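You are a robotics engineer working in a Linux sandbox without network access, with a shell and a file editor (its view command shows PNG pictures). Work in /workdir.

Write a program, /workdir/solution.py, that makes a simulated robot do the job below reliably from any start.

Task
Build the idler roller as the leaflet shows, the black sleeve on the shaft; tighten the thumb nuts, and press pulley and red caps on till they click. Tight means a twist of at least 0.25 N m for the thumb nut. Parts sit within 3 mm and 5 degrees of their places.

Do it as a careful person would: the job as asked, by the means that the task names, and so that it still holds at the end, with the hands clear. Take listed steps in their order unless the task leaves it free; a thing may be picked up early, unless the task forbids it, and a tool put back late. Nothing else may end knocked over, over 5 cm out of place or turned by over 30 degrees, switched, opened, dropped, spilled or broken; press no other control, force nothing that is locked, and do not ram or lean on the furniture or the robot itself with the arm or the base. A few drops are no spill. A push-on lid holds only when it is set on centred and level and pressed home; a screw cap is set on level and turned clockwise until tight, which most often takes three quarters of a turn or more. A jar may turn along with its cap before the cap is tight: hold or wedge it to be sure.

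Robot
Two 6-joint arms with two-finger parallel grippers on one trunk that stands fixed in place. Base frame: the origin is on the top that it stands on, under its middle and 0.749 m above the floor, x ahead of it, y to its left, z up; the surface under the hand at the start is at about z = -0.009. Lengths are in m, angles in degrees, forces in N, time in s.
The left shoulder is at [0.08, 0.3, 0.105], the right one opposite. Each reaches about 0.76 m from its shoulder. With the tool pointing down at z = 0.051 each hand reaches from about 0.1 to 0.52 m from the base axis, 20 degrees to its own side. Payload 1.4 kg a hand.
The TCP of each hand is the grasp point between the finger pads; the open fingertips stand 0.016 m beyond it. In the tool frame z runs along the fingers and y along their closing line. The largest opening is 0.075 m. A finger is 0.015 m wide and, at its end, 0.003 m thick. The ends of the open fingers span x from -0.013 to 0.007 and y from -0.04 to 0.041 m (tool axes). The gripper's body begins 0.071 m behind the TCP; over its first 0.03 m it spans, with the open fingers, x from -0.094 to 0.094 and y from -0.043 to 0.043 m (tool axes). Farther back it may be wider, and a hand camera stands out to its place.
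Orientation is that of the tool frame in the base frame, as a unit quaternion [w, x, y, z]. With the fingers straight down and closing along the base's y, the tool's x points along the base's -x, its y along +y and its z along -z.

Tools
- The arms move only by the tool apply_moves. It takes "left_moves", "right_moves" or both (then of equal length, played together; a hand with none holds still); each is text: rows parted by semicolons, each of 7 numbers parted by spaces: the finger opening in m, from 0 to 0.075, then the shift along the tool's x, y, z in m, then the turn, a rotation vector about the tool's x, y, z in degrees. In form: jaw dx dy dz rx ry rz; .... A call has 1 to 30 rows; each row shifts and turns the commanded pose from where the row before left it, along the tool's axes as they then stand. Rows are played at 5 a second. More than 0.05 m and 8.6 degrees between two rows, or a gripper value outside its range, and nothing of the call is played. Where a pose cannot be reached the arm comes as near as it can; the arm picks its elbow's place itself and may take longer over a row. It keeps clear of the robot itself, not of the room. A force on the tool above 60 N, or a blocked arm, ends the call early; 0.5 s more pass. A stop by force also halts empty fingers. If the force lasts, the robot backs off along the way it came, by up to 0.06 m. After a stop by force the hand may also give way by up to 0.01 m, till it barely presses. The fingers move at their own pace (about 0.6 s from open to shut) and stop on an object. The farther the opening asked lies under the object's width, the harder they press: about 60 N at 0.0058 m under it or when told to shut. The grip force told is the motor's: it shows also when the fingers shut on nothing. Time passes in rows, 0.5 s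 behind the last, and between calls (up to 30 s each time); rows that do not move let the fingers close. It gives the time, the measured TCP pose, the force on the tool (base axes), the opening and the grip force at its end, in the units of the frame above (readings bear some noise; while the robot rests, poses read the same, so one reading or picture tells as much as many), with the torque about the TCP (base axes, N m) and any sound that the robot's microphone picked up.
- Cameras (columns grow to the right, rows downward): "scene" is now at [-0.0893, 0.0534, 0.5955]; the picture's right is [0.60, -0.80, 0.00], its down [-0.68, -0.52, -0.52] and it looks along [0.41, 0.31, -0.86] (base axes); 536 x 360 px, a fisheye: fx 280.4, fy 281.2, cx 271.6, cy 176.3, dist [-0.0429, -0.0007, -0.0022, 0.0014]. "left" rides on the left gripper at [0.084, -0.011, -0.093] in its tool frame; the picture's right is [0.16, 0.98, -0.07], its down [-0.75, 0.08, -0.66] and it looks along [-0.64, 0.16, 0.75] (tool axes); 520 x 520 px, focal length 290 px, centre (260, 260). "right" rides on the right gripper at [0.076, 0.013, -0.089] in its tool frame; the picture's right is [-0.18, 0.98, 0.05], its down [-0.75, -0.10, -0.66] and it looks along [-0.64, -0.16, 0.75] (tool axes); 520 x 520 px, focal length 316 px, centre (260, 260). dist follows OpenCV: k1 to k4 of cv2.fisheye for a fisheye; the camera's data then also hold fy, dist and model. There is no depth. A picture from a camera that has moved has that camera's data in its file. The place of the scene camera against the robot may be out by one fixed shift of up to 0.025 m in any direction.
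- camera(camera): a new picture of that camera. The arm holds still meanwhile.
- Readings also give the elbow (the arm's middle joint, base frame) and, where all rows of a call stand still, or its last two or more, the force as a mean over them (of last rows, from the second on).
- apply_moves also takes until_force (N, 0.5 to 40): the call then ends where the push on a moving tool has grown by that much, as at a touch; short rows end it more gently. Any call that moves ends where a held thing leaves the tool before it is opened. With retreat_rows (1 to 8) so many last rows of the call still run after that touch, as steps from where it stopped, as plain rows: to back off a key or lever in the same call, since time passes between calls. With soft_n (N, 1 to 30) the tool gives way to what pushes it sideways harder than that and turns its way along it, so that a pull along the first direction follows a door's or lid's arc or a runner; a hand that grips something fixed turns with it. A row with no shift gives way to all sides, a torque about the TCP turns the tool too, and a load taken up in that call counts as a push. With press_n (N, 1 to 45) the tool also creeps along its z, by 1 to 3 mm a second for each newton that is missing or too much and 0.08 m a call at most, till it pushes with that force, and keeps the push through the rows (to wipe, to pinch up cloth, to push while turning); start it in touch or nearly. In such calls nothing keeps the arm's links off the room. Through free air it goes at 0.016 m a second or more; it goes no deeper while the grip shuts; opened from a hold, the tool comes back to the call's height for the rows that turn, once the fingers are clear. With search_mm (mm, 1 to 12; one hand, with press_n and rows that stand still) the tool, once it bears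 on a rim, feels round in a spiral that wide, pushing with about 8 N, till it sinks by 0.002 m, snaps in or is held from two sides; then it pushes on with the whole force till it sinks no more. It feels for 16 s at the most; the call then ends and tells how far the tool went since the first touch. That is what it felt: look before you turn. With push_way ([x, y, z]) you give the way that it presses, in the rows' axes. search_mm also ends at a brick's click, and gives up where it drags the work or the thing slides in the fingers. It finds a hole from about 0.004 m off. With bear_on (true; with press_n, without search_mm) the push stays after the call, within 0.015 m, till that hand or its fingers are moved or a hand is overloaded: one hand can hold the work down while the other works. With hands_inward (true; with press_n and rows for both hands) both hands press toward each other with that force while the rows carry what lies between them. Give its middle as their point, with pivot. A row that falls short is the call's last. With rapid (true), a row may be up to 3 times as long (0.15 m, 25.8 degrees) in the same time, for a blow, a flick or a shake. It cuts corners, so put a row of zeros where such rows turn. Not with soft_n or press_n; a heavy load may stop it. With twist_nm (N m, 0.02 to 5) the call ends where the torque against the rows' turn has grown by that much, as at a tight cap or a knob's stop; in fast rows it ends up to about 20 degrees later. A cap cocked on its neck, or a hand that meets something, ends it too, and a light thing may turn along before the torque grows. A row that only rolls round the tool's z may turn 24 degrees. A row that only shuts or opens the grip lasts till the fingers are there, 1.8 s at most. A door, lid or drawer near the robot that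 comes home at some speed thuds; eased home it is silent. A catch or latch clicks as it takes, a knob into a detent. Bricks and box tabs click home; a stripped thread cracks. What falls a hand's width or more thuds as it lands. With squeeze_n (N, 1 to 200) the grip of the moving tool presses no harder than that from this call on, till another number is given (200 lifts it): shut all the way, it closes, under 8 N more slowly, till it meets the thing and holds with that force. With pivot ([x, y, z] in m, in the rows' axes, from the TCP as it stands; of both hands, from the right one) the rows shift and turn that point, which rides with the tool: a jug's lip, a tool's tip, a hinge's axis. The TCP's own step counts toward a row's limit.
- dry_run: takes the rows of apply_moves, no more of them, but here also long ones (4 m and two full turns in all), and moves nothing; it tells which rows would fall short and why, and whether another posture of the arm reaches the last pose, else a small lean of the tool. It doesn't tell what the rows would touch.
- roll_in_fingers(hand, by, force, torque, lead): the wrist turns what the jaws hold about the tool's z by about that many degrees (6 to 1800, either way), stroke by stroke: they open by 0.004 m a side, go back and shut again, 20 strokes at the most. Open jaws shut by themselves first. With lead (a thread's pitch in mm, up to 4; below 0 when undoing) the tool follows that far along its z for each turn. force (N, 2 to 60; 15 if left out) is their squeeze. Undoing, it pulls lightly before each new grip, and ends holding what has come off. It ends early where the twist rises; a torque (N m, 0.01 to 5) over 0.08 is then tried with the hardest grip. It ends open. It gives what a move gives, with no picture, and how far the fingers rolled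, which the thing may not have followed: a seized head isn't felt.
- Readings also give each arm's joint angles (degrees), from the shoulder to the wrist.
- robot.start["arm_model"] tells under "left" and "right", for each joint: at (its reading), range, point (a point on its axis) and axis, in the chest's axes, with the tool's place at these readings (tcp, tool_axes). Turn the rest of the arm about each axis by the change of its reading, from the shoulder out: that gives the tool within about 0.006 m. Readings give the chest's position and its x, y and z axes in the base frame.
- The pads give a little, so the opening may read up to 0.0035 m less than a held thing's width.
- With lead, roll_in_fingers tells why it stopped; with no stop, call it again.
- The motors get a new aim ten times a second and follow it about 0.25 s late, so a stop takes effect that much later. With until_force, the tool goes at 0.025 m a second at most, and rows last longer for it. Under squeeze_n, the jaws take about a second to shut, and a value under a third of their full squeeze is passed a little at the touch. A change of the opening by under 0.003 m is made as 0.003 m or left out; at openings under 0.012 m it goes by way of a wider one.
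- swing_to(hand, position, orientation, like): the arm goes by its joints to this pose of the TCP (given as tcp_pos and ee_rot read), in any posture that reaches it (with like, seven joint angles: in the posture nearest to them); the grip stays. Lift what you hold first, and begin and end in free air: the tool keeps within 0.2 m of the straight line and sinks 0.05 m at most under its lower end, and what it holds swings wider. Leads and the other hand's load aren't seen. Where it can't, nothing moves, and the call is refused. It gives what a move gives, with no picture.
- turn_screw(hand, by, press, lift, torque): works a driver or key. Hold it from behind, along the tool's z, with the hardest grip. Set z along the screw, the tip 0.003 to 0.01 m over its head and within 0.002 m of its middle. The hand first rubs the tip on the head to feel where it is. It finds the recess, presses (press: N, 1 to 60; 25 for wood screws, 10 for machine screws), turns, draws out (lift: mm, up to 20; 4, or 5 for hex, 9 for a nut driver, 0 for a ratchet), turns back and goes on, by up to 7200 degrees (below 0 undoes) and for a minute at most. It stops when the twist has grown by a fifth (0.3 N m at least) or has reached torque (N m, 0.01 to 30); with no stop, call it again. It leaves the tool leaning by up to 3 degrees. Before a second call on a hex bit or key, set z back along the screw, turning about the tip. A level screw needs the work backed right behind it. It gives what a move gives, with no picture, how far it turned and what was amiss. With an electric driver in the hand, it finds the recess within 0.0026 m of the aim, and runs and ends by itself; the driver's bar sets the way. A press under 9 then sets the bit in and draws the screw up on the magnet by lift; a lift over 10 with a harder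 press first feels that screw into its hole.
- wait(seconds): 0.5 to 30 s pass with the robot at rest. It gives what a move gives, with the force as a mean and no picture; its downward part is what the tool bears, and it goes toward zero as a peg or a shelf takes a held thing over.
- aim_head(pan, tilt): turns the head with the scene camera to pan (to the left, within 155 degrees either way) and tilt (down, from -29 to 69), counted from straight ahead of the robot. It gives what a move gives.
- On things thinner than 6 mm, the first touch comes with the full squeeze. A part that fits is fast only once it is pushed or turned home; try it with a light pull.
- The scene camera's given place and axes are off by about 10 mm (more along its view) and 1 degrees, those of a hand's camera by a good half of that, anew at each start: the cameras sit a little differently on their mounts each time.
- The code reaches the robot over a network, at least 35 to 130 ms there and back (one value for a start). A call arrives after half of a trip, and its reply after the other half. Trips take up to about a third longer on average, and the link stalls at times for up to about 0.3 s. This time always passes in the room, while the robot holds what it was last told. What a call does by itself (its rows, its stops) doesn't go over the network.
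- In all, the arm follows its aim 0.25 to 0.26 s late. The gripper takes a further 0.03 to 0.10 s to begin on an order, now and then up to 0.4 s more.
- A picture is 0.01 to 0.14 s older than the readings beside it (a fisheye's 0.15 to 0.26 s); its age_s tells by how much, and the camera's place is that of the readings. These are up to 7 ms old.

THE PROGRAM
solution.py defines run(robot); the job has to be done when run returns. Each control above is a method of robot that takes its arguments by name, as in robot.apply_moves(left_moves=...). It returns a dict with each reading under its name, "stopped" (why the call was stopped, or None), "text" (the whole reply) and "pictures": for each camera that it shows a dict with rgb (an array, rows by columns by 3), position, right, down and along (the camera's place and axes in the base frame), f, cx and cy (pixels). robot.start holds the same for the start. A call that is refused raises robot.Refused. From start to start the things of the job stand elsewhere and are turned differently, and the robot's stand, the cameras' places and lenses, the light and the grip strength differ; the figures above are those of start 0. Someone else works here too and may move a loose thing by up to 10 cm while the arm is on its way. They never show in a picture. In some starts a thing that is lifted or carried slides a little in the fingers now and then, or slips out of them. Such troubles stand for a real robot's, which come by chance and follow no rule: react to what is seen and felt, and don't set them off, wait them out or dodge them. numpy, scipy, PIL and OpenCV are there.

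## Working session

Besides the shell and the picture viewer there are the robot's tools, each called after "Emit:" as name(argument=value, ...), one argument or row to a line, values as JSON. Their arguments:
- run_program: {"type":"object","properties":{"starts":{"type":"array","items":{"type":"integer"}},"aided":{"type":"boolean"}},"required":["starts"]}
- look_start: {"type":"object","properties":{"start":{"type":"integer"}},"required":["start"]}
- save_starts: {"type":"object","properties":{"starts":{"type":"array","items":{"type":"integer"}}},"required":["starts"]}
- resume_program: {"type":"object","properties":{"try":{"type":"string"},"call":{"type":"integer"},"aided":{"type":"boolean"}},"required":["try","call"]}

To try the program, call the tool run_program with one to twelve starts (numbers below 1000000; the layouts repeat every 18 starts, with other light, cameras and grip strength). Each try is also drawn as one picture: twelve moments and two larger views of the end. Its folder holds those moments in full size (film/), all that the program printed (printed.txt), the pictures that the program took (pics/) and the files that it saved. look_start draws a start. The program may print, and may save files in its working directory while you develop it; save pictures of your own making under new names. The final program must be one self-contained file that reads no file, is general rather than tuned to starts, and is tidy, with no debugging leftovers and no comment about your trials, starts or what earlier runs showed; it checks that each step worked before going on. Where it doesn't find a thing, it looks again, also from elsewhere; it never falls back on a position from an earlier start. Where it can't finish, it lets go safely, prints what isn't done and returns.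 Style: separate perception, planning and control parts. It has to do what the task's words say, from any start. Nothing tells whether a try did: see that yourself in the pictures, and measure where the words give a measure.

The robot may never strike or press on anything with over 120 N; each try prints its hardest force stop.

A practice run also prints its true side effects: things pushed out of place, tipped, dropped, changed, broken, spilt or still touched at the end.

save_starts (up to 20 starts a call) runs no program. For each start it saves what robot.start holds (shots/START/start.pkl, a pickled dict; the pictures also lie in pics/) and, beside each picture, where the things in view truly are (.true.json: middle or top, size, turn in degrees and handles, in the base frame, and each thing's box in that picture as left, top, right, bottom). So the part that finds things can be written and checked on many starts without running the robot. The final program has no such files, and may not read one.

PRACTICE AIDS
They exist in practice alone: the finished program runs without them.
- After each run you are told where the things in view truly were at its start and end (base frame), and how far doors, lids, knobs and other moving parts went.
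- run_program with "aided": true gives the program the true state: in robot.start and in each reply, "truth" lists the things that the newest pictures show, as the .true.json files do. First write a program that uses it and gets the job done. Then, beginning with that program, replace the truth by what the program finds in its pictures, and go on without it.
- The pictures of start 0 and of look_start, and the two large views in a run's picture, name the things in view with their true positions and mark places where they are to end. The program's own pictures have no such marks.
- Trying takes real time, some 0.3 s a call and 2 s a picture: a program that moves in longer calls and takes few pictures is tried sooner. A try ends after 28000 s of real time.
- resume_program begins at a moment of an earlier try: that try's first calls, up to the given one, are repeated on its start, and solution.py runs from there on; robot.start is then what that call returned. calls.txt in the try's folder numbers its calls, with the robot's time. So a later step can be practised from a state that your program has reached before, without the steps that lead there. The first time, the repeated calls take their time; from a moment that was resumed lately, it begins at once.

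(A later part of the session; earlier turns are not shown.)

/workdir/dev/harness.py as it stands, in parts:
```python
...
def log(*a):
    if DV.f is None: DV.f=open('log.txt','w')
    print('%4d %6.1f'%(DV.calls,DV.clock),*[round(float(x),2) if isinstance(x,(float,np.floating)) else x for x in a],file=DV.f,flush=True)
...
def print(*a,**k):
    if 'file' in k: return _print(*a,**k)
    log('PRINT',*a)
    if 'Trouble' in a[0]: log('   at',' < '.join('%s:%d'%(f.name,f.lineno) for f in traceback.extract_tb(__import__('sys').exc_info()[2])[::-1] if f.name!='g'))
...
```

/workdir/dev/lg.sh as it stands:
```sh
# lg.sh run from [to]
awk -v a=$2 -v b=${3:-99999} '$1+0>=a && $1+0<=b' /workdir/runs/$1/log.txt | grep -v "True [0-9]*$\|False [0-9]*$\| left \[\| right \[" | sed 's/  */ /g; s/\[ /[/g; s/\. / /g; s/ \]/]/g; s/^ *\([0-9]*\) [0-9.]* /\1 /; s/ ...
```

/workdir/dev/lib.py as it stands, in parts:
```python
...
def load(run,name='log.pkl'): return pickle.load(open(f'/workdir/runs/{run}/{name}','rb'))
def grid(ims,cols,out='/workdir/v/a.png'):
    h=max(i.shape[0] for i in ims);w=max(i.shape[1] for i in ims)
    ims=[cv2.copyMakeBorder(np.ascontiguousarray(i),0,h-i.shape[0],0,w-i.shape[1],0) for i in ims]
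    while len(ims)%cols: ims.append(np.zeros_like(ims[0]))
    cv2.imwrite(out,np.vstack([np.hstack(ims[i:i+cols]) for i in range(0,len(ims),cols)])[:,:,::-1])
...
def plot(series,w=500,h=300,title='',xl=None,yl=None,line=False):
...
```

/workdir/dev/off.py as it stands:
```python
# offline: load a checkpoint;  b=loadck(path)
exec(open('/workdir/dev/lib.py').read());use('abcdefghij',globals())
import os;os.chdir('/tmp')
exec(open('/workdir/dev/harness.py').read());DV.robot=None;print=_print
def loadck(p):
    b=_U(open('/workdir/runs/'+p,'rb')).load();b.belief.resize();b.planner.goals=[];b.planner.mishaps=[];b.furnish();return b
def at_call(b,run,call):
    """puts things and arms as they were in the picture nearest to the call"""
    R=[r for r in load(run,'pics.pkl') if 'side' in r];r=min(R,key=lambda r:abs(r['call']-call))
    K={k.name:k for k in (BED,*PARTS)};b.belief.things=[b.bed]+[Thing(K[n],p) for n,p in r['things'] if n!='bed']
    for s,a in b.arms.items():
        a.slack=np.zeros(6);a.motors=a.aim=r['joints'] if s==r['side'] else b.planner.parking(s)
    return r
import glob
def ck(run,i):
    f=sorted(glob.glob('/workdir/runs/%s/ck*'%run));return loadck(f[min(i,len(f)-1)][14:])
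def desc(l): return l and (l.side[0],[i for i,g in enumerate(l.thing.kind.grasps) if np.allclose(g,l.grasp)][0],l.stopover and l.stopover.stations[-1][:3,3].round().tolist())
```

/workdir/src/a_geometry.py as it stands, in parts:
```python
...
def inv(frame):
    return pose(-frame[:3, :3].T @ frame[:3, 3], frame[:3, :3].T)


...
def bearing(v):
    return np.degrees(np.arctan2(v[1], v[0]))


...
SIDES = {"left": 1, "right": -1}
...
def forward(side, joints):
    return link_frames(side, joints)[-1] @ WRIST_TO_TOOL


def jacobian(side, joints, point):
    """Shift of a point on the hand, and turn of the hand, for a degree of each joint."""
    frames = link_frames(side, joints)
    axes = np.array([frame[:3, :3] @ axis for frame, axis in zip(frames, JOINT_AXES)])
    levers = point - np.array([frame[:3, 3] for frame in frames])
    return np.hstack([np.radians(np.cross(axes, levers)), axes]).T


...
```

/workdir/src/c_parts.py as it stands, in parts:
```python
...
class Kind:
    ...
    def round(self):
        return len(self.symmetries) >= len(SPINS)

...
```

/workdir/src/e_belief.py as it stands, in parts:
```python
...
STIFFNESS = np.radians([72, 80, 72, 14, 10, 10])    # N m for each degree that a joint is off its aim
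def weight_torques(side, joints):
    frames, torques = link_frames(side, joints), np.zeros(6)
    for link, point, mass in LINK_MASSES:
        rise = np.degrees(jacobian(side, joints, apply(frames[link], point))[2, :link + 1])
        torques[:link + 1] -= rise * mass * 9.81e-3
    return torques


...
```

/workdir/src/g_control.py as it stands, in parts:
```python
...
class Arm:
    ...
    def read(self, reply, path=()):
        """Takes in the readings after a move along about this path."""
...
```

View /workdir/v/a.png

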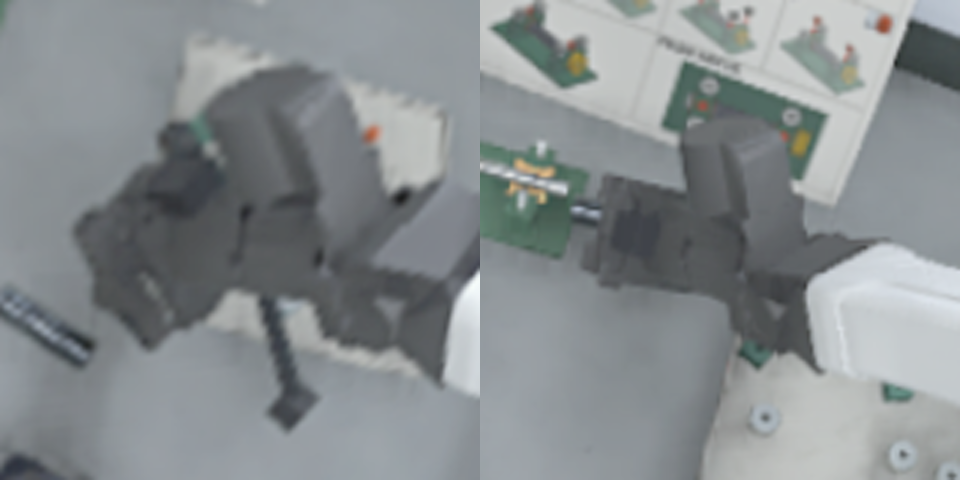

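```bash
cd /workdir && cat dev/mv.py | head -20; python dev/mv.py 054_start73 222 244 r 1 | cut -c1-200;  W=150 sh dev/lg.sh 054_start73 218 248 | cut -c1-120 | grep -v shaft; python dev/mv.py 054_start81 395 409 l 1 | cut -c1-200; python dev/mv.py 054_start81 388 409 r 2 | cut -c1-200
```

```text
# mv.py run from to [side] [every]: lag, tip on the bed, force after each move
import sys;A=sys.argv[1:]
exec(open('/workdir/dev/lib.py').read());use('a',globals())
M=[m for m in load(A[0],'moves.pkl') if int(A[1])<=m['call']<=int(A[2]) and (len(A)<4 or m['side'][0] in A[3])]
f=lambda v,n=1:' '.join('%.*f'%(n,x) for x in v)
for i,m in enumerate(M[::int(A[4]) if len(A)>4 else 1]):
    print(m['call'],m['side'][0],m['name'][0]+m['text'],'tip',f(apply(inv(m['bed'])@m['tool'],[1,0,15])),'| lag',f(m['aim']-m['motors']),'| F',f(m['force'],0),'| q '+f(m['joints'],0) if i==0 else '')
222 r s tip 305.3 -310.3 26.5 | lag -0.4 -1.0 -1.2 -0.7 0.6 0.6 | F -1 1 -4 | q 63 -22 59 -64 31 35
223 r aJ tip 149.6 -16.2 42.2 | lag -0.5 1.3 -4.2 -4.1 0.8 1.0 | F -2 -4 -1 
224 r aJ tip 137.3 -4.1 58.7 | lag -0.5 0.7 -1.7 -2.4 0.7 1.1 | F -2 -4 -1 
225 r s tip 137.3 -4.1 58.7 | lag -0.5 0.7 -1.7 -2.4 0.7 1.1 | F -2 -3 -1 
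227 r aJ tip 154.8 -4.6 45.3 | lag -0.5 -2.5 0.5 -3.0 0.8 1.0 | F 2 5 -2 
229 r aJ tip 156.2 -5.1 14.6 | lag -0.4 0.5 0.5 -3.4 0.9 1.0 | F -0 1 0 
239 r aJ tip 155.5 2.5 12.4 | lag 1.5 1.2 -2.2 -3.5 0.5 -0.9 | F -3 -10 0 
241 r aJ tip 142.9 0.7 15.4 | lag 1.5 0.7 -2.2 -5.8 2.6 1.1 | F -1 -7 -0 
242 r aJ tip 141.6 2.2 16.3 | lag 1.4 0.5 -2.2 -7.9 4.7 1.1 | F -1 -8 -1 
243 r aJ tip 115.3 -0.8 34.7 | lag 0.4 -1.9 -1.6 -4.4 2.5 1.1 | F -0 -1 -3 
244 r aJ tip 126.3 -0.6 25.3 | lag -0.6 -2.0 -1.5 -0.7 1.2 -0.7 | F -1 -0 -3 
218 settle True 1 [-0.7 -0.8 -0.1 0.1 -0 0]
219 grip 22.9 24.0 [-0.4 0 -0.3 0 0 0]
221 sleeve s0.67 v0.72 [0.4 -1.1 -0.1 -0.1 -0.1 -0.5] m2
221 sleeve s0.67 v0.73 [0.7 -2.3 0 -0.3 -0.1 -0.5] m1
226 bed s0.77 v0.58 [-0.5 -0.7 -0.4 0.1 0.1 0] m1
226 sleeve s0.63 v0.73 [-0 -0.3 -0.1 -0.2 -0.1 0] m1
226 sleeve s0.65 v0.74 [0 -0.7 -0.2 -0.3 -0.1 -0] m1
228 bed s0.78 v0.46 [-0.3 0.4 1.1 0.2 -0.1 0.1] m2
228 sleeve s0.60 v0.73 [-0 -0 0 -0.2 -0.1 0] m1
228 sleeve s0.61 v0.73 [-0.2 0.4 0 -0.4 -0.1 0.2] m0
232 bed s0.81 v0.34 [0.3 0.2 0.7 -0 0.2 0] m2
234 bed s0.77 v0.40 [0.1 0.3 0.4 -0.1 0.3 -0.1] m3
236 bed s0.79 v0.39 [0.1 -0.1 0.1 -0.1 0.2 -0] m1
238 settle True 2 [-0.3 -0.3 -0.3 -0.1 -0.1 0.1]
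240 bed s0.71 v0.25 [-2.5 0.8 0.5 0.1 -0 0.4] m8
240 sleeve s0.57 v0.73 [0 -0.3 0 -0 0 0] m0
240 sleeve s0.64 v0.73 [0.1 -2.6 0.2 -0.1 -0.1 -0.4] m2
246 settle False 6 [-1.3 -0.9 -0.4 0.1 1.7 0.8]
247 bed s0.48 v0.54 [0.4 0.6 0.7 0 0.2 -0] m3
247 sleeve s0.61 v0.74 [0 -0.4 -0 -0.2 -0.1 -0] m1
247 sleeve s0.60 v0.74 [0.2 -1.6 0 -0.4 -0.1 -0.2] m1
397 l aJ tip -101.1 3.6 31.0 | lag -0.3 -1.7 -1.0 1.0 0.9 -0.7 | F -1 -1 -2 | q 9 41 -5 -27 -42 23
398 l aJ tip -94.4 4.5 31.3 | lag -0.1 -1.8 -0.7 0.9 0.8 -0.6 | F -1 0 -1 
399 l aJ tip -95.2 3.6 30.0 | lag -0.1 -1.8 -0.7 0.9 0.8 -0.6 | F -0 1 -2 
400 l aJ tip -89.7 2.9 28.7 | lag -0.1 -1.7 0.7 -0.6 -1.3 0.8 | F 4 2 -2 
401 l aJ tip -89.2 3.9 29.6 | lag -0.1 -1.7 0.6 -0.4 -1.3 -1.0 | F 5 2 -0 
402 l aJ tip -87.3 4.1 30.3 | lag -0.8 -1.6 0.6 1.6 -1.2 -0.7 | F 5 2 -1 
403 l aJ tip -86.7 2.8 28.6 | lag -0.9 -1.3 0.6 2.0 -0.3 0.9 | F 4 3 -1 
404 l aJ tip -84.9 0.8 27.4 | lag -1.0 -1.3 0.9 2.0 -2.6 1.1 | F 5 3 -2 
405 l aJ tip -78.6 2.2 28.2 | lag -1.1 -1.3 0.7 2.1 -2.6 0.8 | F 4 4 -1 
406 l aJ tip -78.2 6.6 29.4 | lag -0.8 -1.4 1.0 0.3 -2.5 1.0 | F 6 3 -1 
407 l aJ tip -78.0 5.1 27.6 | lag -0.7 -1.4 0.8 2.2 -0.0 0.9 | F 5 3 -1 
408 l aJ tip -77.8 5.0 27.5 | lag -0.9 0.1 0.5 1.7 -2.0 0.3 | F 1 2 0 
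390 r aJ tip 121.7 -0.4 19.9 | lag 0.4 0.8 -1.4 -1.8 -0.8 -0.4 | F -2 -4 -1 | q 51 19 18 -66 4 10
393 r aJ tip 115.7 0.2 24.0 | lag 0.4 0.8 -1.9 -1.7 -0.9 0.3 | F -2 -4 -1 
395 r aJ tip 113.4 0.4 26.4 | lag 0.3 0.8 -1.5 0.7 1.0 0.8 | F -2 -3 -1 
409 r aJ tip 126.3 -1.6 21.9 | lag 0.5 -0.4 -1.0 -3.8 1.7 -0.2 | F -1 -3 -2 
```

```bash
cd /workdir && cat > /tmp/t15.py <<'EOF'
exec(open('/workdir/dev/off.py').read())
D=[]
for n,d in enumerate(sorted(glob.glob('/workdir/runs/05[04]_*'))):
    run=d[14:];M=load(run,'moves.pkl');L=open(d+'/log.txt',errors='ignore').read().split('\n')
    st=[(int(l[:4]),int(l.split('STEP')[1].split()[0])) for l in L if '== STEP' in l];ok=set()
    for l in L:
        if ' settle ' in l: c=int(l[:4]);ok|=set(range(c-int(l.split()[4])+1,c+1))
    for s in SIDES:
        m=[x for x in M if x['side']==s]
        for a,b in zip(m,m[1:]):
            if b['call'] in ok:
                step=[k for c,k in st if c<b['call']][-1]
                lev=np.degrees(jacobian(s,b['joints'],forward(s,b['joints'])[:3,3])[2])/-1000
                D.append((2*n+(s=='left'),step,b['width'],*(b['motors']-a['motors']),*(b['aim']-b['motors']),*weight_torques(s,b['joints']),*lev))
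D=np.array(D);np.save('/tmp/lag.npy',D);print(D.shape)
heavy=((D[:,1]==4)&(D[:,2]>19)&(D[:,2]<25));shaft=((D[:,1]==3)&(D[:,2]<15));ims=[]
for j in range(1,6):
    S=[]
    for sel in (~heavy&~shaft,heavy,shaft):
        for w in (1,-1): k=sel&(w*D[:,3+j]>.1);S.append((D[k,15+j],D[k,9+j]))
    ims.append(plot(S,450,330,'j%d'%(j+1),yl=(-4,2)))
grid(ims,3)
EOF
python /tmp/t15.py
```

```text
(6145, 27)
```

View /workdir/v/a.png

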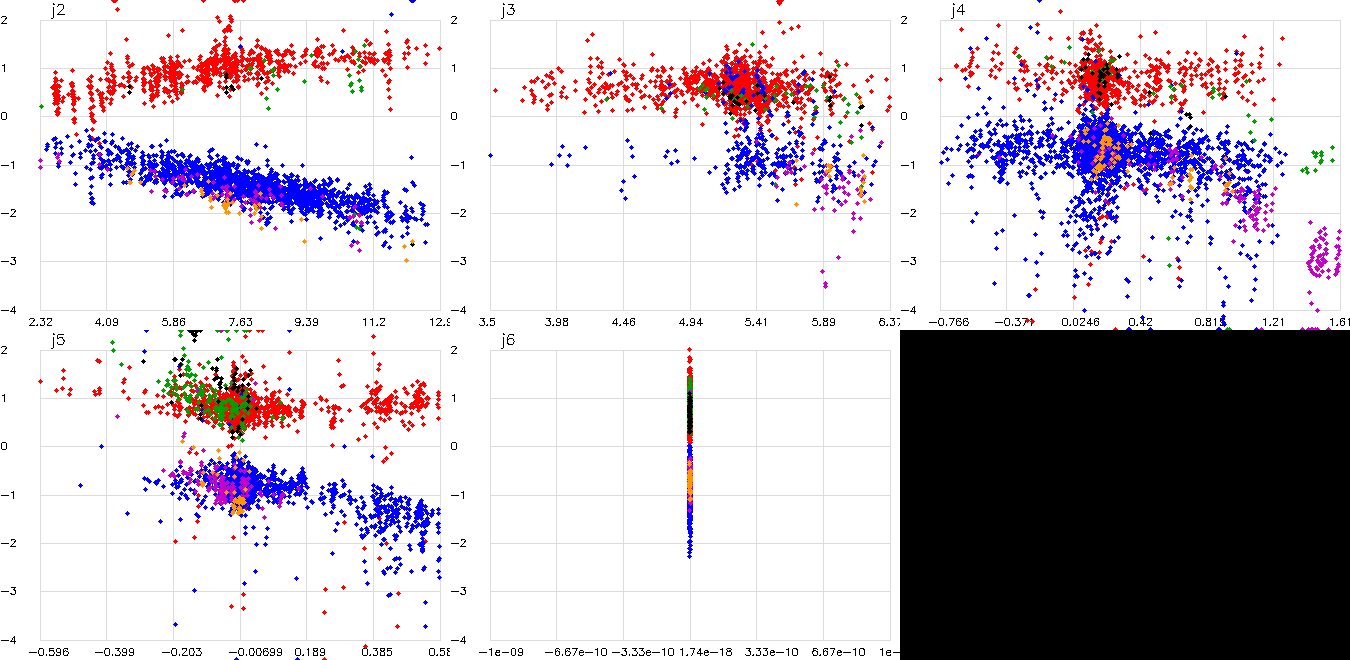

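```bash
cd /workdir && cat > /tmp/t16.py <<'EOF'
exec(open('/workdir/dev/off.py').read())
from scipy.optimize import least_squares
D=np.load('/tmp/lag.npy');st,w=D[:,1],D[:,2]
H=np.array([(st==3)&(w<15),(st==4)&(w>19)&(w<25),(st==5)&(w>33)&(w<41),(st>=9)&(st<=10)&(w<25),(st>=11)&(st<=14)&(w<26),np.isin(st,(1,2,7,8))&(w<31)]).T*1.
for j in (1,2,3):
    k=abs(D[:,3+j])>.1;s=np.sign(D[k,3+j]);t=D[k,15+j]
    A=np.c_[-H[k]*D[k,21+j,None]/STIFFNESS[j],s,s*abs(t),t,np.ones(k.sum())]
    r=least_squares(lambda v:A@v-D[k,9+j],np.zeros(A.shape[1]),loss='cauchy',f_scale=.3);print(j+1,r.x.round(3).tolist(),np.median(abs(r.fun)))
EOF
python /tmp/t16.py
```

```text
2 [2.019, 1.204, 0.284, 1.082, 0.58, 0.118, 0.266, 0.122, -0.015, -0.055] 0.13242120119136702
3 [1.317, 1.524, 0.49, 1.068, 0.487, 0.091, 0.533, 0.039, -0.061, 0.215] 0.19150410637365622
4 [1.925, 2.361, 0.194, 1.224, 0.491, 0.311, 0.675, 0.221, -0.086, 0.028] 0.21069388807119704
```

```bash
cd /workdir && cat > /tmp/t17.py <<'EOF'
exec(open('/workdir/dev/off.py').read())
for d in sorted(glob.glob('/workdir/runs/05[04]_*')):
    run=d[14:];L=open(d+'/log.txt',errors='ignore').read().split('\n');R=[r for r in load(run,'pics.pkl') if 'side' in r]
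    if run[-2:] in('73','75'): continue
    for i,l in enumerate(L):
        if 'TRUTH sleeve' in l and 'measure' not in L[i-1]:
            c=int(l[:4]);r=[r for r in R if r['call']<=c][-1];T=dict(r['things']);t=[t for t in r['truth'] if 'sleeve' in t['name']][0];u=[t for q in R if q['call']<=c for t in q['truth'] if t['name']=='bearing bed'][-1]
            S=inv(T['bed'])@T['sleeve'];ax=S[:3,2]*np.sign(S[0,2]);n=0
            for m in L[i+1:]:
                if 'ramp' in m: n+=1
                if 'lower' in m or 'PRINT' in m: break
            print(run[9:],c,(inv(T['bed'])@r['tool'])[:2,2].round(2),'true',re.findall(r'\[.*?\]',l)[0],'bel',S[:3,3].round(1),'yaw',(t['yaw']-u['yaw'])%180-90,round(bearing(ax),1),'tilt',t['tilt'],round(np.degrees(ax[2]),1),'s%.2f'%r['fits'][1]['support'],'ramps',n)
EOF
python /tmp/t17.py | sed 's/  */ /g'
```

```text
54 270 [-0.51 0.29] true [105.8 1.5 32. ] bel [109.2 0.3 32.6] yaw 2.0 0.5 tilt 89 0.2 s0.64 ramps 0
55 310 [-0.62 0.5 ] true [120.6 -0.3 36. ] bel [118.6 -1.3 34.9] yaw 1.0 -1.0 tilt 91 1.4 s0.71 ramps 16
57 273 [-0.37 -0. ] true [105.9 1.1 31. ] bel [108.2 0.5 32.2] yaw 4.0 -0.0 tilt 91 -0.6 s0.73 ramps 0
59 259 [-0.36 0.14] true [109.3 -0.4 33. ] bel [111.3 -0.4 33.3] yaw -7.0 0.0 tilt 89 -0.4 s0.78 ramps 0
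61 265 [-0.37 -0.02] true [107.2 0.8 32. ] bel [109.8 0.3 32.6] yaw 6.0 0.6 tilt 88 -0.6 s0.68 ramps 0
66 296 [-0.33 -0.31] true [107.2 -1.7 32. ] bel [109.2 0.1 33.2] yaw -2.0 -0.3 tilt 91 0.5 s0.77 ramps 0
67 262 [-0.51 0. ] true [110.3 0.3 32. ] bel [113.2 0.1 33.5] yaw 1.0 -0.1 tilt 88 -0.7 s0.70 ramps 0
68 224 [-0.33 0.01] true [118. -0. 36.] bel [119. 0.1 35.8] yaw -1.0 0.2 tilt 91 0.4 s0.72 ramps 0
69 248 [-0.36 0.33] true [118.8 0.5 35. ] bel [119.6 0.1 35.2] yaw -2.0 0.2 tilt 89 -0.7 s0.82 ramps 0
70 309 [-0.34 -0.37] true [113.7 0.9 34. ] bel [114.7 0.2 34.6] yaw -1.0 0.3 tilt 90 0.7 s0.77 ramps 0
71 345 [-0.54 0.1 ] true [118. -0.6 35. ] bel [117.8 -0.2 35.9] yaw 1.0 0.4 tilt 90 0.7 s0.69 ramps 2
72 313 [-0.59 0.15] true [108.1 1.3 32. ] bel [110.4 0.1 33. ] yaw 0.0 0.4 tilt 89 0.1 s0.73 ramps 0
74 299 [-0.36 0. ] true [106.3 0.1 32. ] bel [108. -0.2 31.8] yaw -4.0 -0.0 tilt 92 -0.9 s0.75 ramps 1
76 235 [-0.37 -0.01] true [119.3 1.4 35. ] bel [119.9 0.2 35. ] yaw 0.0 -0.0 tilt 89 -1.0 s0.70 ramps 0
78 281 [-0.37 -0.02] true [109.1 -0.5 32. ] bel [110.9 0. 32.1] yaw 2.0 -0.1 tilt 88 -0.9 s0.76 ramps 0
80 230 [-0.35 0. ] true [113. -0. 33.] bel [114.2 0.2 33.8] yaw 13.0 0.2 tilt 91 -0.7 s0.79 ramps 0
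81 396 [-0.51 -0.01] true [107.4 0.1 32. ] bel [109.3 -0.1 32.3] yaw 3.0 -0.0 tilt 89 -0.0 s0.70 ramps 19
81 556 [-0.59 -0.17] true [125.8 -0. 32. ] bel [128.2 0.1 31.8] yaw 23.0 -0.3 tilt 88 -0.9 s0.64 ramps 19
82 242 [-0.52 -0.04] true [107. -0. 32.] bel [109. -0.3 31.8] yaw 7.0 0.1 tilt 88 -1.0 s0.74 ramps 0
83 356 [-0.36 0.01] true [109.6 -0.4 32. ] bel [111.5 -0.2 32.6] yaw -7.0 0.2 tilt 92 -1.1 s0.79 ramps 0
84 240 [-0.33 -0.14] true [107.9 -0.5 32. ] bel [108.7 -0.2 32.7] yaw -2.0 -0.4 tilt 90 0.6 s0.77 ramps 0
```

```bash
cd /workdir; ls; wc -l src/*.py; cat src/a_*.py src/c_*.py
```

```text
build.py
dev
mont.py
pics
runs
sheet.py
shots
solution.py
src
src_v1
start0
v
   174 src/a_geometry.py
   205 src/b_solids.py
   169 src/c_parts.py
   448 src/d_vision.py
   286 src/e_belief.py
   329 src/f_planning.py
   251 src/g_control.py
   236 src/h_scene.py
   250 src/i_handling.py
   356 src/j_job.py
  2704 total
"""Builds the idler roller with two arms, guided by the hand cameras.

Lengths are in mm and angles in degrees; poses are 4 x 4 matrices in the base frame.
The file has five parts: models, perception, planning, control and the job.
"""
import contextlib
import functools
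import itertools
import re
from collections.abc import Callable
from dataclasses import dataclass

import cv2
import numpy as np
from numpy.lib.stride_tricks import sliding_window_view
from scipy.linalg import block_diag
from scipy.spatial.distance import cdist
from scipy.spatial.transform import Rotation

cv2.setNumThreads(1)


class Trouble(Exception):
    """A step did not work."""


class NoWay(Trouble):
    """An arm cannot get to where it should go, and has not set out."""


# ======================================================================================
# Models: geometry
# ======================================================================================

X, Y, Z = np.eye(3)


def norm(v):
    return np.linalg.norm(v, axis=-1)


def unit(v):
    v = np.asarray(v, float)
    return v / np.maximum(norm(v), 1e-12)[..., None]


def rot(vector):
    """Rotation matrix of a rotation vector."""
    return cv2.Rodrigues(np.radians(np.asarray(vector, float)))[0]


def rotvec(matrix):
    return Rotation.from_matrix(matrix[:3, :3]).as_rotvec(degrees=True)


def pose(position=(0, 0, 0), matrix=np.eye(3)):
    result = np.eye(4)
    result[:3, :3], result[:3, 3] = matrix, position
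    return result


def turn(vector):
    return pose(matrix=rot(vector))


def inv(frame):
    return pose(-frame[:3, :3].T @ frame[:3, 3], frame[:3, :3].T)


def apply(frame, points):
    return np.asarray(points, float) @ frame[:3, :3].T + frame[:3, 3]


def shifted(frame, shift):
    return pose(frame[:3, 3] + shift, frame[:3, :3])


def turned(frame, vector, about=None):
    """The frame turned by a rotation vector of the base frame, about a point or itself."""
    about = frame[:3, 3] if about is None else np.asarray(about)
    return pose(about, rot(vector)) @ shifted(frame, -about)


def swing(a, b):
    """The smallest rotation vector that takes direction a to direction b."""
    axis = np.cross(a, b)
    return unit(axis) * np.degrees(np.arctan2(norm(axis), np.dot(a, b)))


def angle(a, b):
    return np.degrees(np.arccos(np.clip(unit(a) @ unit(b), -1, 1)))


def bearing(v):
    return np.degrees(np.arctan2(v[1], v[0]))


def heading(yaw):
    return rot(Z * yaw)[:, 0]


def gap(a, b):
    """Distance and angle between two poses."""
    cosine = (np.sum(a[:3, :3] * b[:3, :3]) - 1) / 2
    return norm(a[:3, 3] - b[:3, 3]), np.degrees(np.arccos(np.clip(cosine, -1, 1)))


def way_in(frame, shift):
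    """Poses on a straight way that begins this shift away from the frame and ends at it."""
    return [shifted(frame, shift * share) for share in (1, 0.3, 0)]


def line(a, b, step, turn_step=6.0):
    """Poses on the straight way from a (left out) to b."""
    shift, vector = b[:3, 3] - a[:3, 3], rotvec(b @ inv(a))
    count = max(1, int(np.ceil(max(norm(shift) / step, norm(vector) / turn_step))))
    return [shifted(turned(a, vector * k / count), shift * k / count) for k in range(1, count + 1)]


# ======================================================================================
# Models: the arms
# ======================================================================================

SIDES = {"left": 1, "right": -1}
OPPOSITE = {"left": "right", "right": "left"}
DOWN = np.diag([-1.0, 1.0, -1.0])
JOINT_LOW = np.array([-148, -88, -88, -178, -88, -118.0])
JOINT_HIGH = np.array([148, 118, 85, -2, 88, 118.0])
JOINT_AXES = (Z, Y, Y, Y, X, Z)
LINKS = ((0, 0, 0), (20, 0, 0), (0, 0, 264), (245, 0, 60), (0, 0, -74), (0, 0, 0))
WRIST_TO_TOOL = pose((-44, 0, -166.3), DOWN)


def arm_base(side):
    return np.array([60.0, 300.0 * SIDES[side], 105.0])


def link_frames(side, joints):
    frames, frame = [], pose(arm_base(side))
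    for link, axis, value in zip(LINKS, JOINT_AXES, joints):
        frame = frame @ pose(link, rot(axis * value))
        frames.append(frame)
    return frames


def forward(side, joints):
    return link_frames(side, joints)[-1] @ WRIST_TO_TOOL


def jacobian(side, joints, point):
    """Shift of a point on the hand, and turn of the hand, for a degree of each joint."""
    frames = link_frames(side, joints)
    axes = np.array([frame[:3, :3] @ axis for frame, axis in zip(frames, JOINT_AXES)])
    levers = point - np.array([frame[:3, 3] for frame in frames])
    return np.hstack([np.radians(np.cross(axes, levers)), axes]).T


def inverse(side, tools):
    """Joint angles for a tool pose, or an array of poses; not a number where out of reach."""
    x, y, z = np.moveaxis((tools @ inv(WRIST_TO_TOOL))[..., :3, 3] - arm_base(side), -1, 0)
    yaw = np.arctan2(y, x)
    a, b, c = np.moveaxis(tools[..., :3, :3] @ DOWN, (-2, -1), (0, 1))
    a, b = np.cos(yaw) * a + np.sin(yaw) * b, np.cos(yaw) * b - np.sin(yaw) * a
    pitch, lean, roll = np.arctan2(a[2], c[2]), np.arcsin(np.clip(-b[2], -1, 1)), np.arctan2(b[0], b[1])
    out = np.hypot(x, y) - LINKS[1][0] - LINKS[4][2] * np.sin(pitch)
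    up = z - LINKS[4][2] * np.cos(pitch)
    upper, fore, span = norm(LINKS[2]), norm(LINKS[3]), np.hypot(out, up)
    span = np.where((span > 50) & (span < upper + fore + 5), np.minimum(span, upper + fore - 0.3), np.nan)
    shoulder = np.arctan2(out, up) - np.arccos((upper**2 + span**2 - fore**2) / (2 * upper * span))
    elbow = (np.pi - np.arccos((upper**2 + fore**2 - span**2) / (2 * upper * fore))
             - np.arctan2(LINKS[3][0], LINKS[3][2]))
    return np.degrees(np.stack([yaw, shoulder, elbow, pitch - shoulder - elbow, lean, roll], -1))


# ======================================================================================
# Models: the hand and the parts, at their nominal size
# ======================================================================================

TIP = 15.0
FINGER_RAILS = np.array([
    [(7.0, 0.0, TIP), (8.7, 0.9, -11.2), (8.2, 3.6, -51.7), (6.2, 5.3, -63.6)],
    [(7.0, 2.8, TIP), (6.8, 7.8, -11.2), (7.3, 25.1, -51.7), (6.5, 26.0, -63.6)],
    [(-5.1, 1.2, TIP), (-26.2, 4.7, -9.0), (-49.6, 12.4, -35.0), (-79.1, 21.0, -63.0)],
    [(-5.1, 0.0, TIP), (-26.2, 0.7, -9.0), (-49.6, 2.4, -35.0), (-79.1, 6.0, -63.0)]])

PEDESTAL_X, STUD_Y, AXIS_Z, STUD_TOP = 56.8, 28.0, 35.3, 59.8
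SHELL_HALF, SHAFT_HALF, HEAD, SLEEVE_HALF, PULLEY_HALF = 15.2, 83.0, 5.0, 40.0, 8.1
EAR, ARCH, NIPPLE_TOP, NUT_HEIGHT, RED_HEIGHT = 11.6, 17.4, 25.1, 20.0, 12.6
TRAY_FLOOR, TRAY_RIM = 4.0, 14.5
LEAFLET_SIZE = (210.0, 96.0, 265.0)     # half width, half depth, height


@functools.lru_cache(maxsize=64)
def hand_shape(side, opening):
    half, way = opening / 2, SIDES[side]
    fingers = [Finger((FINGER_RAILS + half * Y) * [1, sign, 1]) for sign in (1, -1)]
    plate = Prism(rectangle(-31, 6.6, way * (half - 35.6), way * (half + 23.6)), -69.8, -63.6)
    shape = Shape(fingers + [plate, Prism(rectangle(-80, -8, -47, 47), -110, -72, spacing=20)])
    x, _, z = shape.points.T
    shape.weights *= ((x > -11) | (z > -40)) * (z > -71) * np.where(shape.sharp & (z < -55), 0.4, 1)
    return shape


def mirrored(profile):
    return profile + [(radius, -z) for radius, z in reversed(profile)]


def bed_solids():
    solids = [Prism(rectangle(-99.8, 99.8, -47.8, 47.8), 2.0, 8.7, spacing=4)]
    pedestal = ([(-38.7, 9.3), (38.7, 9.3), (38.7, AXIS_Z)] + arc((0, AXIS_Z), 11.3, 0, -180)
                + [(-38.7, AXIS_Z)])
    for x in (-PEDESTAL_X, PEDESTAL_X):
        solids.append(Prism(pedestal, x - 11.8, x + 11.8, ALONG_X, spacing=2.5))
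        solids += [Lathe(rectangle(0, 2.4, AXIS_Z, STUD_TOP), pose((x, y, 0)), facets=20)
                   for y in (-STUD_Y, STUD_Y)]
    return solids


def cap_solids():
    body = ([(38.7, 0.3), (38.7, EAR)] + arc((0, 0), ARCH, 42, 138, 10)
            + [(-38.7, EAR), (-38.7, 0.3)] + arc((0, 0), 11.4, 178.5, 1.5, 12))
    nipple = [(0, ARCH - 0.2), (2.7, ARCH - 0.2), (2.7, 24.5), (2.1, NIPPLE_TOP), (0, NIPPLE_TOP)]
    holes = [Mouth(3.25, pose((0, y, EAR - 0.25))) for y in (-STUD_Y, STUD_Y)]
    return [Prism(body, -11.8, 11.8, ALONG_X), Lathe(nipple, facets=20)] + holes


def tray_shape(length, width):
    """A tray, with its rims thickened by what their place may be off."""
    a, b, rim = length / 2 + 4, width / 2 + 4, 8
    rims = [(-a, a, -b, rim - b), (-a, a, b - rim, b), (-a, rim - a, -b, b), (a - rim, a, -b, b)]
    return Shape([Box(-a, a, -b, b, -10, TRAY_FLOOR)] + [Box(*rim, -10, TRAY_RIM) for rim in rims])


def grasps(contact, closing, approach, width, depths, tilts, aside=0.0, awkward=0):
    """Ways to hold a part: (contact point, tool pose from that point, width, awkwardness).

    The fingertips stand a depth beyond the contact, which lies aside along the tool's x.
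    """
    axes = np.array([np.cross(closing, approach), closing, approach]).T
    return [(np.array(contact, float), pose(matrix=axes @ rot(Y * tilt)) @ pose((-aside, 0, depth - TIP)),
             width, awkward + rank + (tilt / 60)**2) for tilt in tilts for rank, depth in enumerate(depths)]


SPINS = [turn(Z * spin) for spin in range(0, 360, 10)]
HALF_TURN = [np.eye(4), turn(Z * 180)]
SPINS_AND_FLIPS = SPINS + [turn(X * 180) @ spin for spin in SPINS]
TILTS = range(-50, 51, 10)


@dataclass(eq=False)
class Kind:
    """A kind of part. Its rests are the turns it can lie in, the usual ones first."""

    name: str
    colour: str
    solids: list
    symmetries: list
    rests: list
    holds: list = ()
    count: int = 1
    usual: int = 1
    leans: tuple = (15, 15, 15)     # by how much it may lean as it is let go, and still settle in each rest
    support: float = 0.6            # least share of its contour that shows as edges
    size_doubt: float = 0.005       # share by which its apparent size misleads about its distance

    def resize(self, scale):
        self.shape = shape = Shape(self.solids, scale)
        inner = np.random.default_rng(0).uniform(shape.low, shape.high, (1500, 3))
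        self.core = inner[shape.distance(inner) < -0.8][:40]
        self.grasps = np.array([pose(contact * scale) @ tool for contact, tool, _, _ in self.holds])
        self.widths = np.array([width * scale for _, _, width, _ in self.holds])
        self.awkward = np.array([awkward for _, _, _, awkward in self.holds])
        return self

    @property
    def round(self):
        return len(self.symmetries) >= len(SPINS)

    def lying(self, rest, yaw, floor):
        """The pose of the part as it lies on a floor point."""
        matrix = rot(Z * yaw) @ rot(rest)
        points = self.shape.points @ matrix.T
        return pose(floor - np.r_[(matrix @ self.shape.middle)[:2], points[:, 2].min()], matrix)

    def reversed(self, frame):
        """The part end for end, or a shell turned over."""
        return frame @ pose(self.shape.middle, rot((Z if self is SHELL else X) * 180)) @ pose(-self.shape.middle)

    def nearest(self, frame, other):
        """Of the poses that look the same as frame, the one turned most like other."""
        same = frame @ np.array(self.symmetries)
        best = same[np.argmax(np.sum(same[:, :3, :3] * other[:3, :3], (1, 2)))]
        if self.round:
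            return pose(best[:3, 3], rot(swing(other[:3, 2], best[:3, 2])) @ other[:3, :3])
        return best


BED = Kind("bed", "green", bed_solids(), HALF_TURN, [X * 0], support=0.45, size_doubt=0.0015)
SHELL = Kind(
    "shell", "bronze",
    [Lathe(mirrored([(7.4, SHELL_HALF), (14.1, SHELL_HALF), (14.85, 14.45), (14.85, 13.3),
                     (14.1, 12.6), (11.0, 12.6)]), half=True)],
    [np.eye(4), turn(Y * 180)], [X * 90, X * -90, X * 0],
    grasps((0, 9, 0), Z, Y, 30.4, (5, 3), TILTS) + grasps((0, 11, 0), Z, -Y, 30.4, (6,), TILTS)
    + grasps((0, 2, 0), X, -Y, 22.0, (1.7,), (0,), aside=-1)
    + [hold for x in (-11, 11) for hold in grasps((x, 2.5, 0), Z, Y, 30.4, (2.5,), (-20, 0, 20), aside=1, awkward=6)]
    + [hold for y in (-1, 1) for way in (X, -X)
       for hold in grasps((0, 2, 14), way, unit([0, y, -1]), 29.5, (3,), (-5, 5), awkward=8)],
    count=4, usual=2, leans=(40, 105, 12), support=0.52)
SHAFT = Kind(
    "shaft", "grey",
    [Lathe([(0, -SHAFT_HALF), (10.2, -SHAFT_HALF), (10.9, 0.7 - SHAFT_HALF), (10.9, 4.3 - SHAFT_HALF),
            (10.2, HEAD - SHAFT_HALF), (6.95, HEAD - SHAFT_HALF), (6.95, SHAFT_HALF - 1.2),
            (5.8, SHAFT_HALF), (0, SHAFT_HALF)], spacing=3)],
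    SPINS, [X * 90], [hold for way in (Y, -Y) for hold in grasps((0, 0, -3), way, X, 14.0, (6,), TILTS)],
    support=0.45, size_doubt=0.03)
SLEEVE = Kind(
    "sleeve", "grey", [Lathe(mirrored([(7.2, SLEEVE_HALF), (11.6, SLEEVE_HALF), (11.8, 39.8)]), spacing=2.5)],
    SPINS_AND_FLIPS, [X * 90, X * 0],
    [hold for z in (0, -10, -20) for hold in grasps((0, 0, z), Y, X, 24.0, (6,), (*TILTS, -35), aside=1, awkward=-0.15 * z)])
PULLEY = Kind(
    "pulley", "yellow",
    [Lathe(mirrored([(7.3, 7.3), (8.1, PULLEY_HALF), (19.8, PULLEY_HALF), (20, 7.9), (20, 6),
                     (15.3, 1.4)]), facets=56)],
    SPINS, [X * 90, X * 0], [hold for way in (Y, -Y) for hold in grasps((0, 0, 0), way, X, 40.0, (8, 4), TILTS, aside=-1)])
CAP = Kind(
    "bearing cap", "green", cap_solids(), HALF_TURN, [X * 0, Y * 90],
    grasps((0, -30, 6), X, -Z, 24.0, (4, 2), TILTS), count=2, size_doubt=0.003)
NUT = Kind(
    "thumb nut", "grey",
    [Lathe([(3.3, 0), (7.3, 0), (7.3, 10.5), (12.45, 11.1), (12.45, 19.2), (11.7, NUT_HEIGHT),
            (3.3, NUT_HEIGHT)])],
    SPINS, [X * 0, X * 90, X * 180],
    grasps((0, 0, 15.5), Y, -Z, 24.5, (4,), TILTS) + grasps((0, 0, 13), Y, Z, 24.5, (2,), (-40, 40)),
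    count=4, size_doubt=0.03)
RED_CAP = Kind(
    "red cap", "red", [Lathe([(0, 0), (7, 0), (7, 9.9), (5, RED_HEIGHT), (0, RED_HEIGHT)], facets=32)],
    SPINS, [X * 0, X * 90, X * 180],
    grasps((0, 0, 6.5), Y, -Z, 14.0, (3.5, 2), TILTS) + grasps((0, 0, 5), Y, Z, 14.0, (2,), (-40, 40)),
    count=2, support=0.7, size_doubt=0.01)
PARTS = (SHELL, SHAFT, SLEEVE, PULLEY, CAP, NUT, RED_CAP)
```

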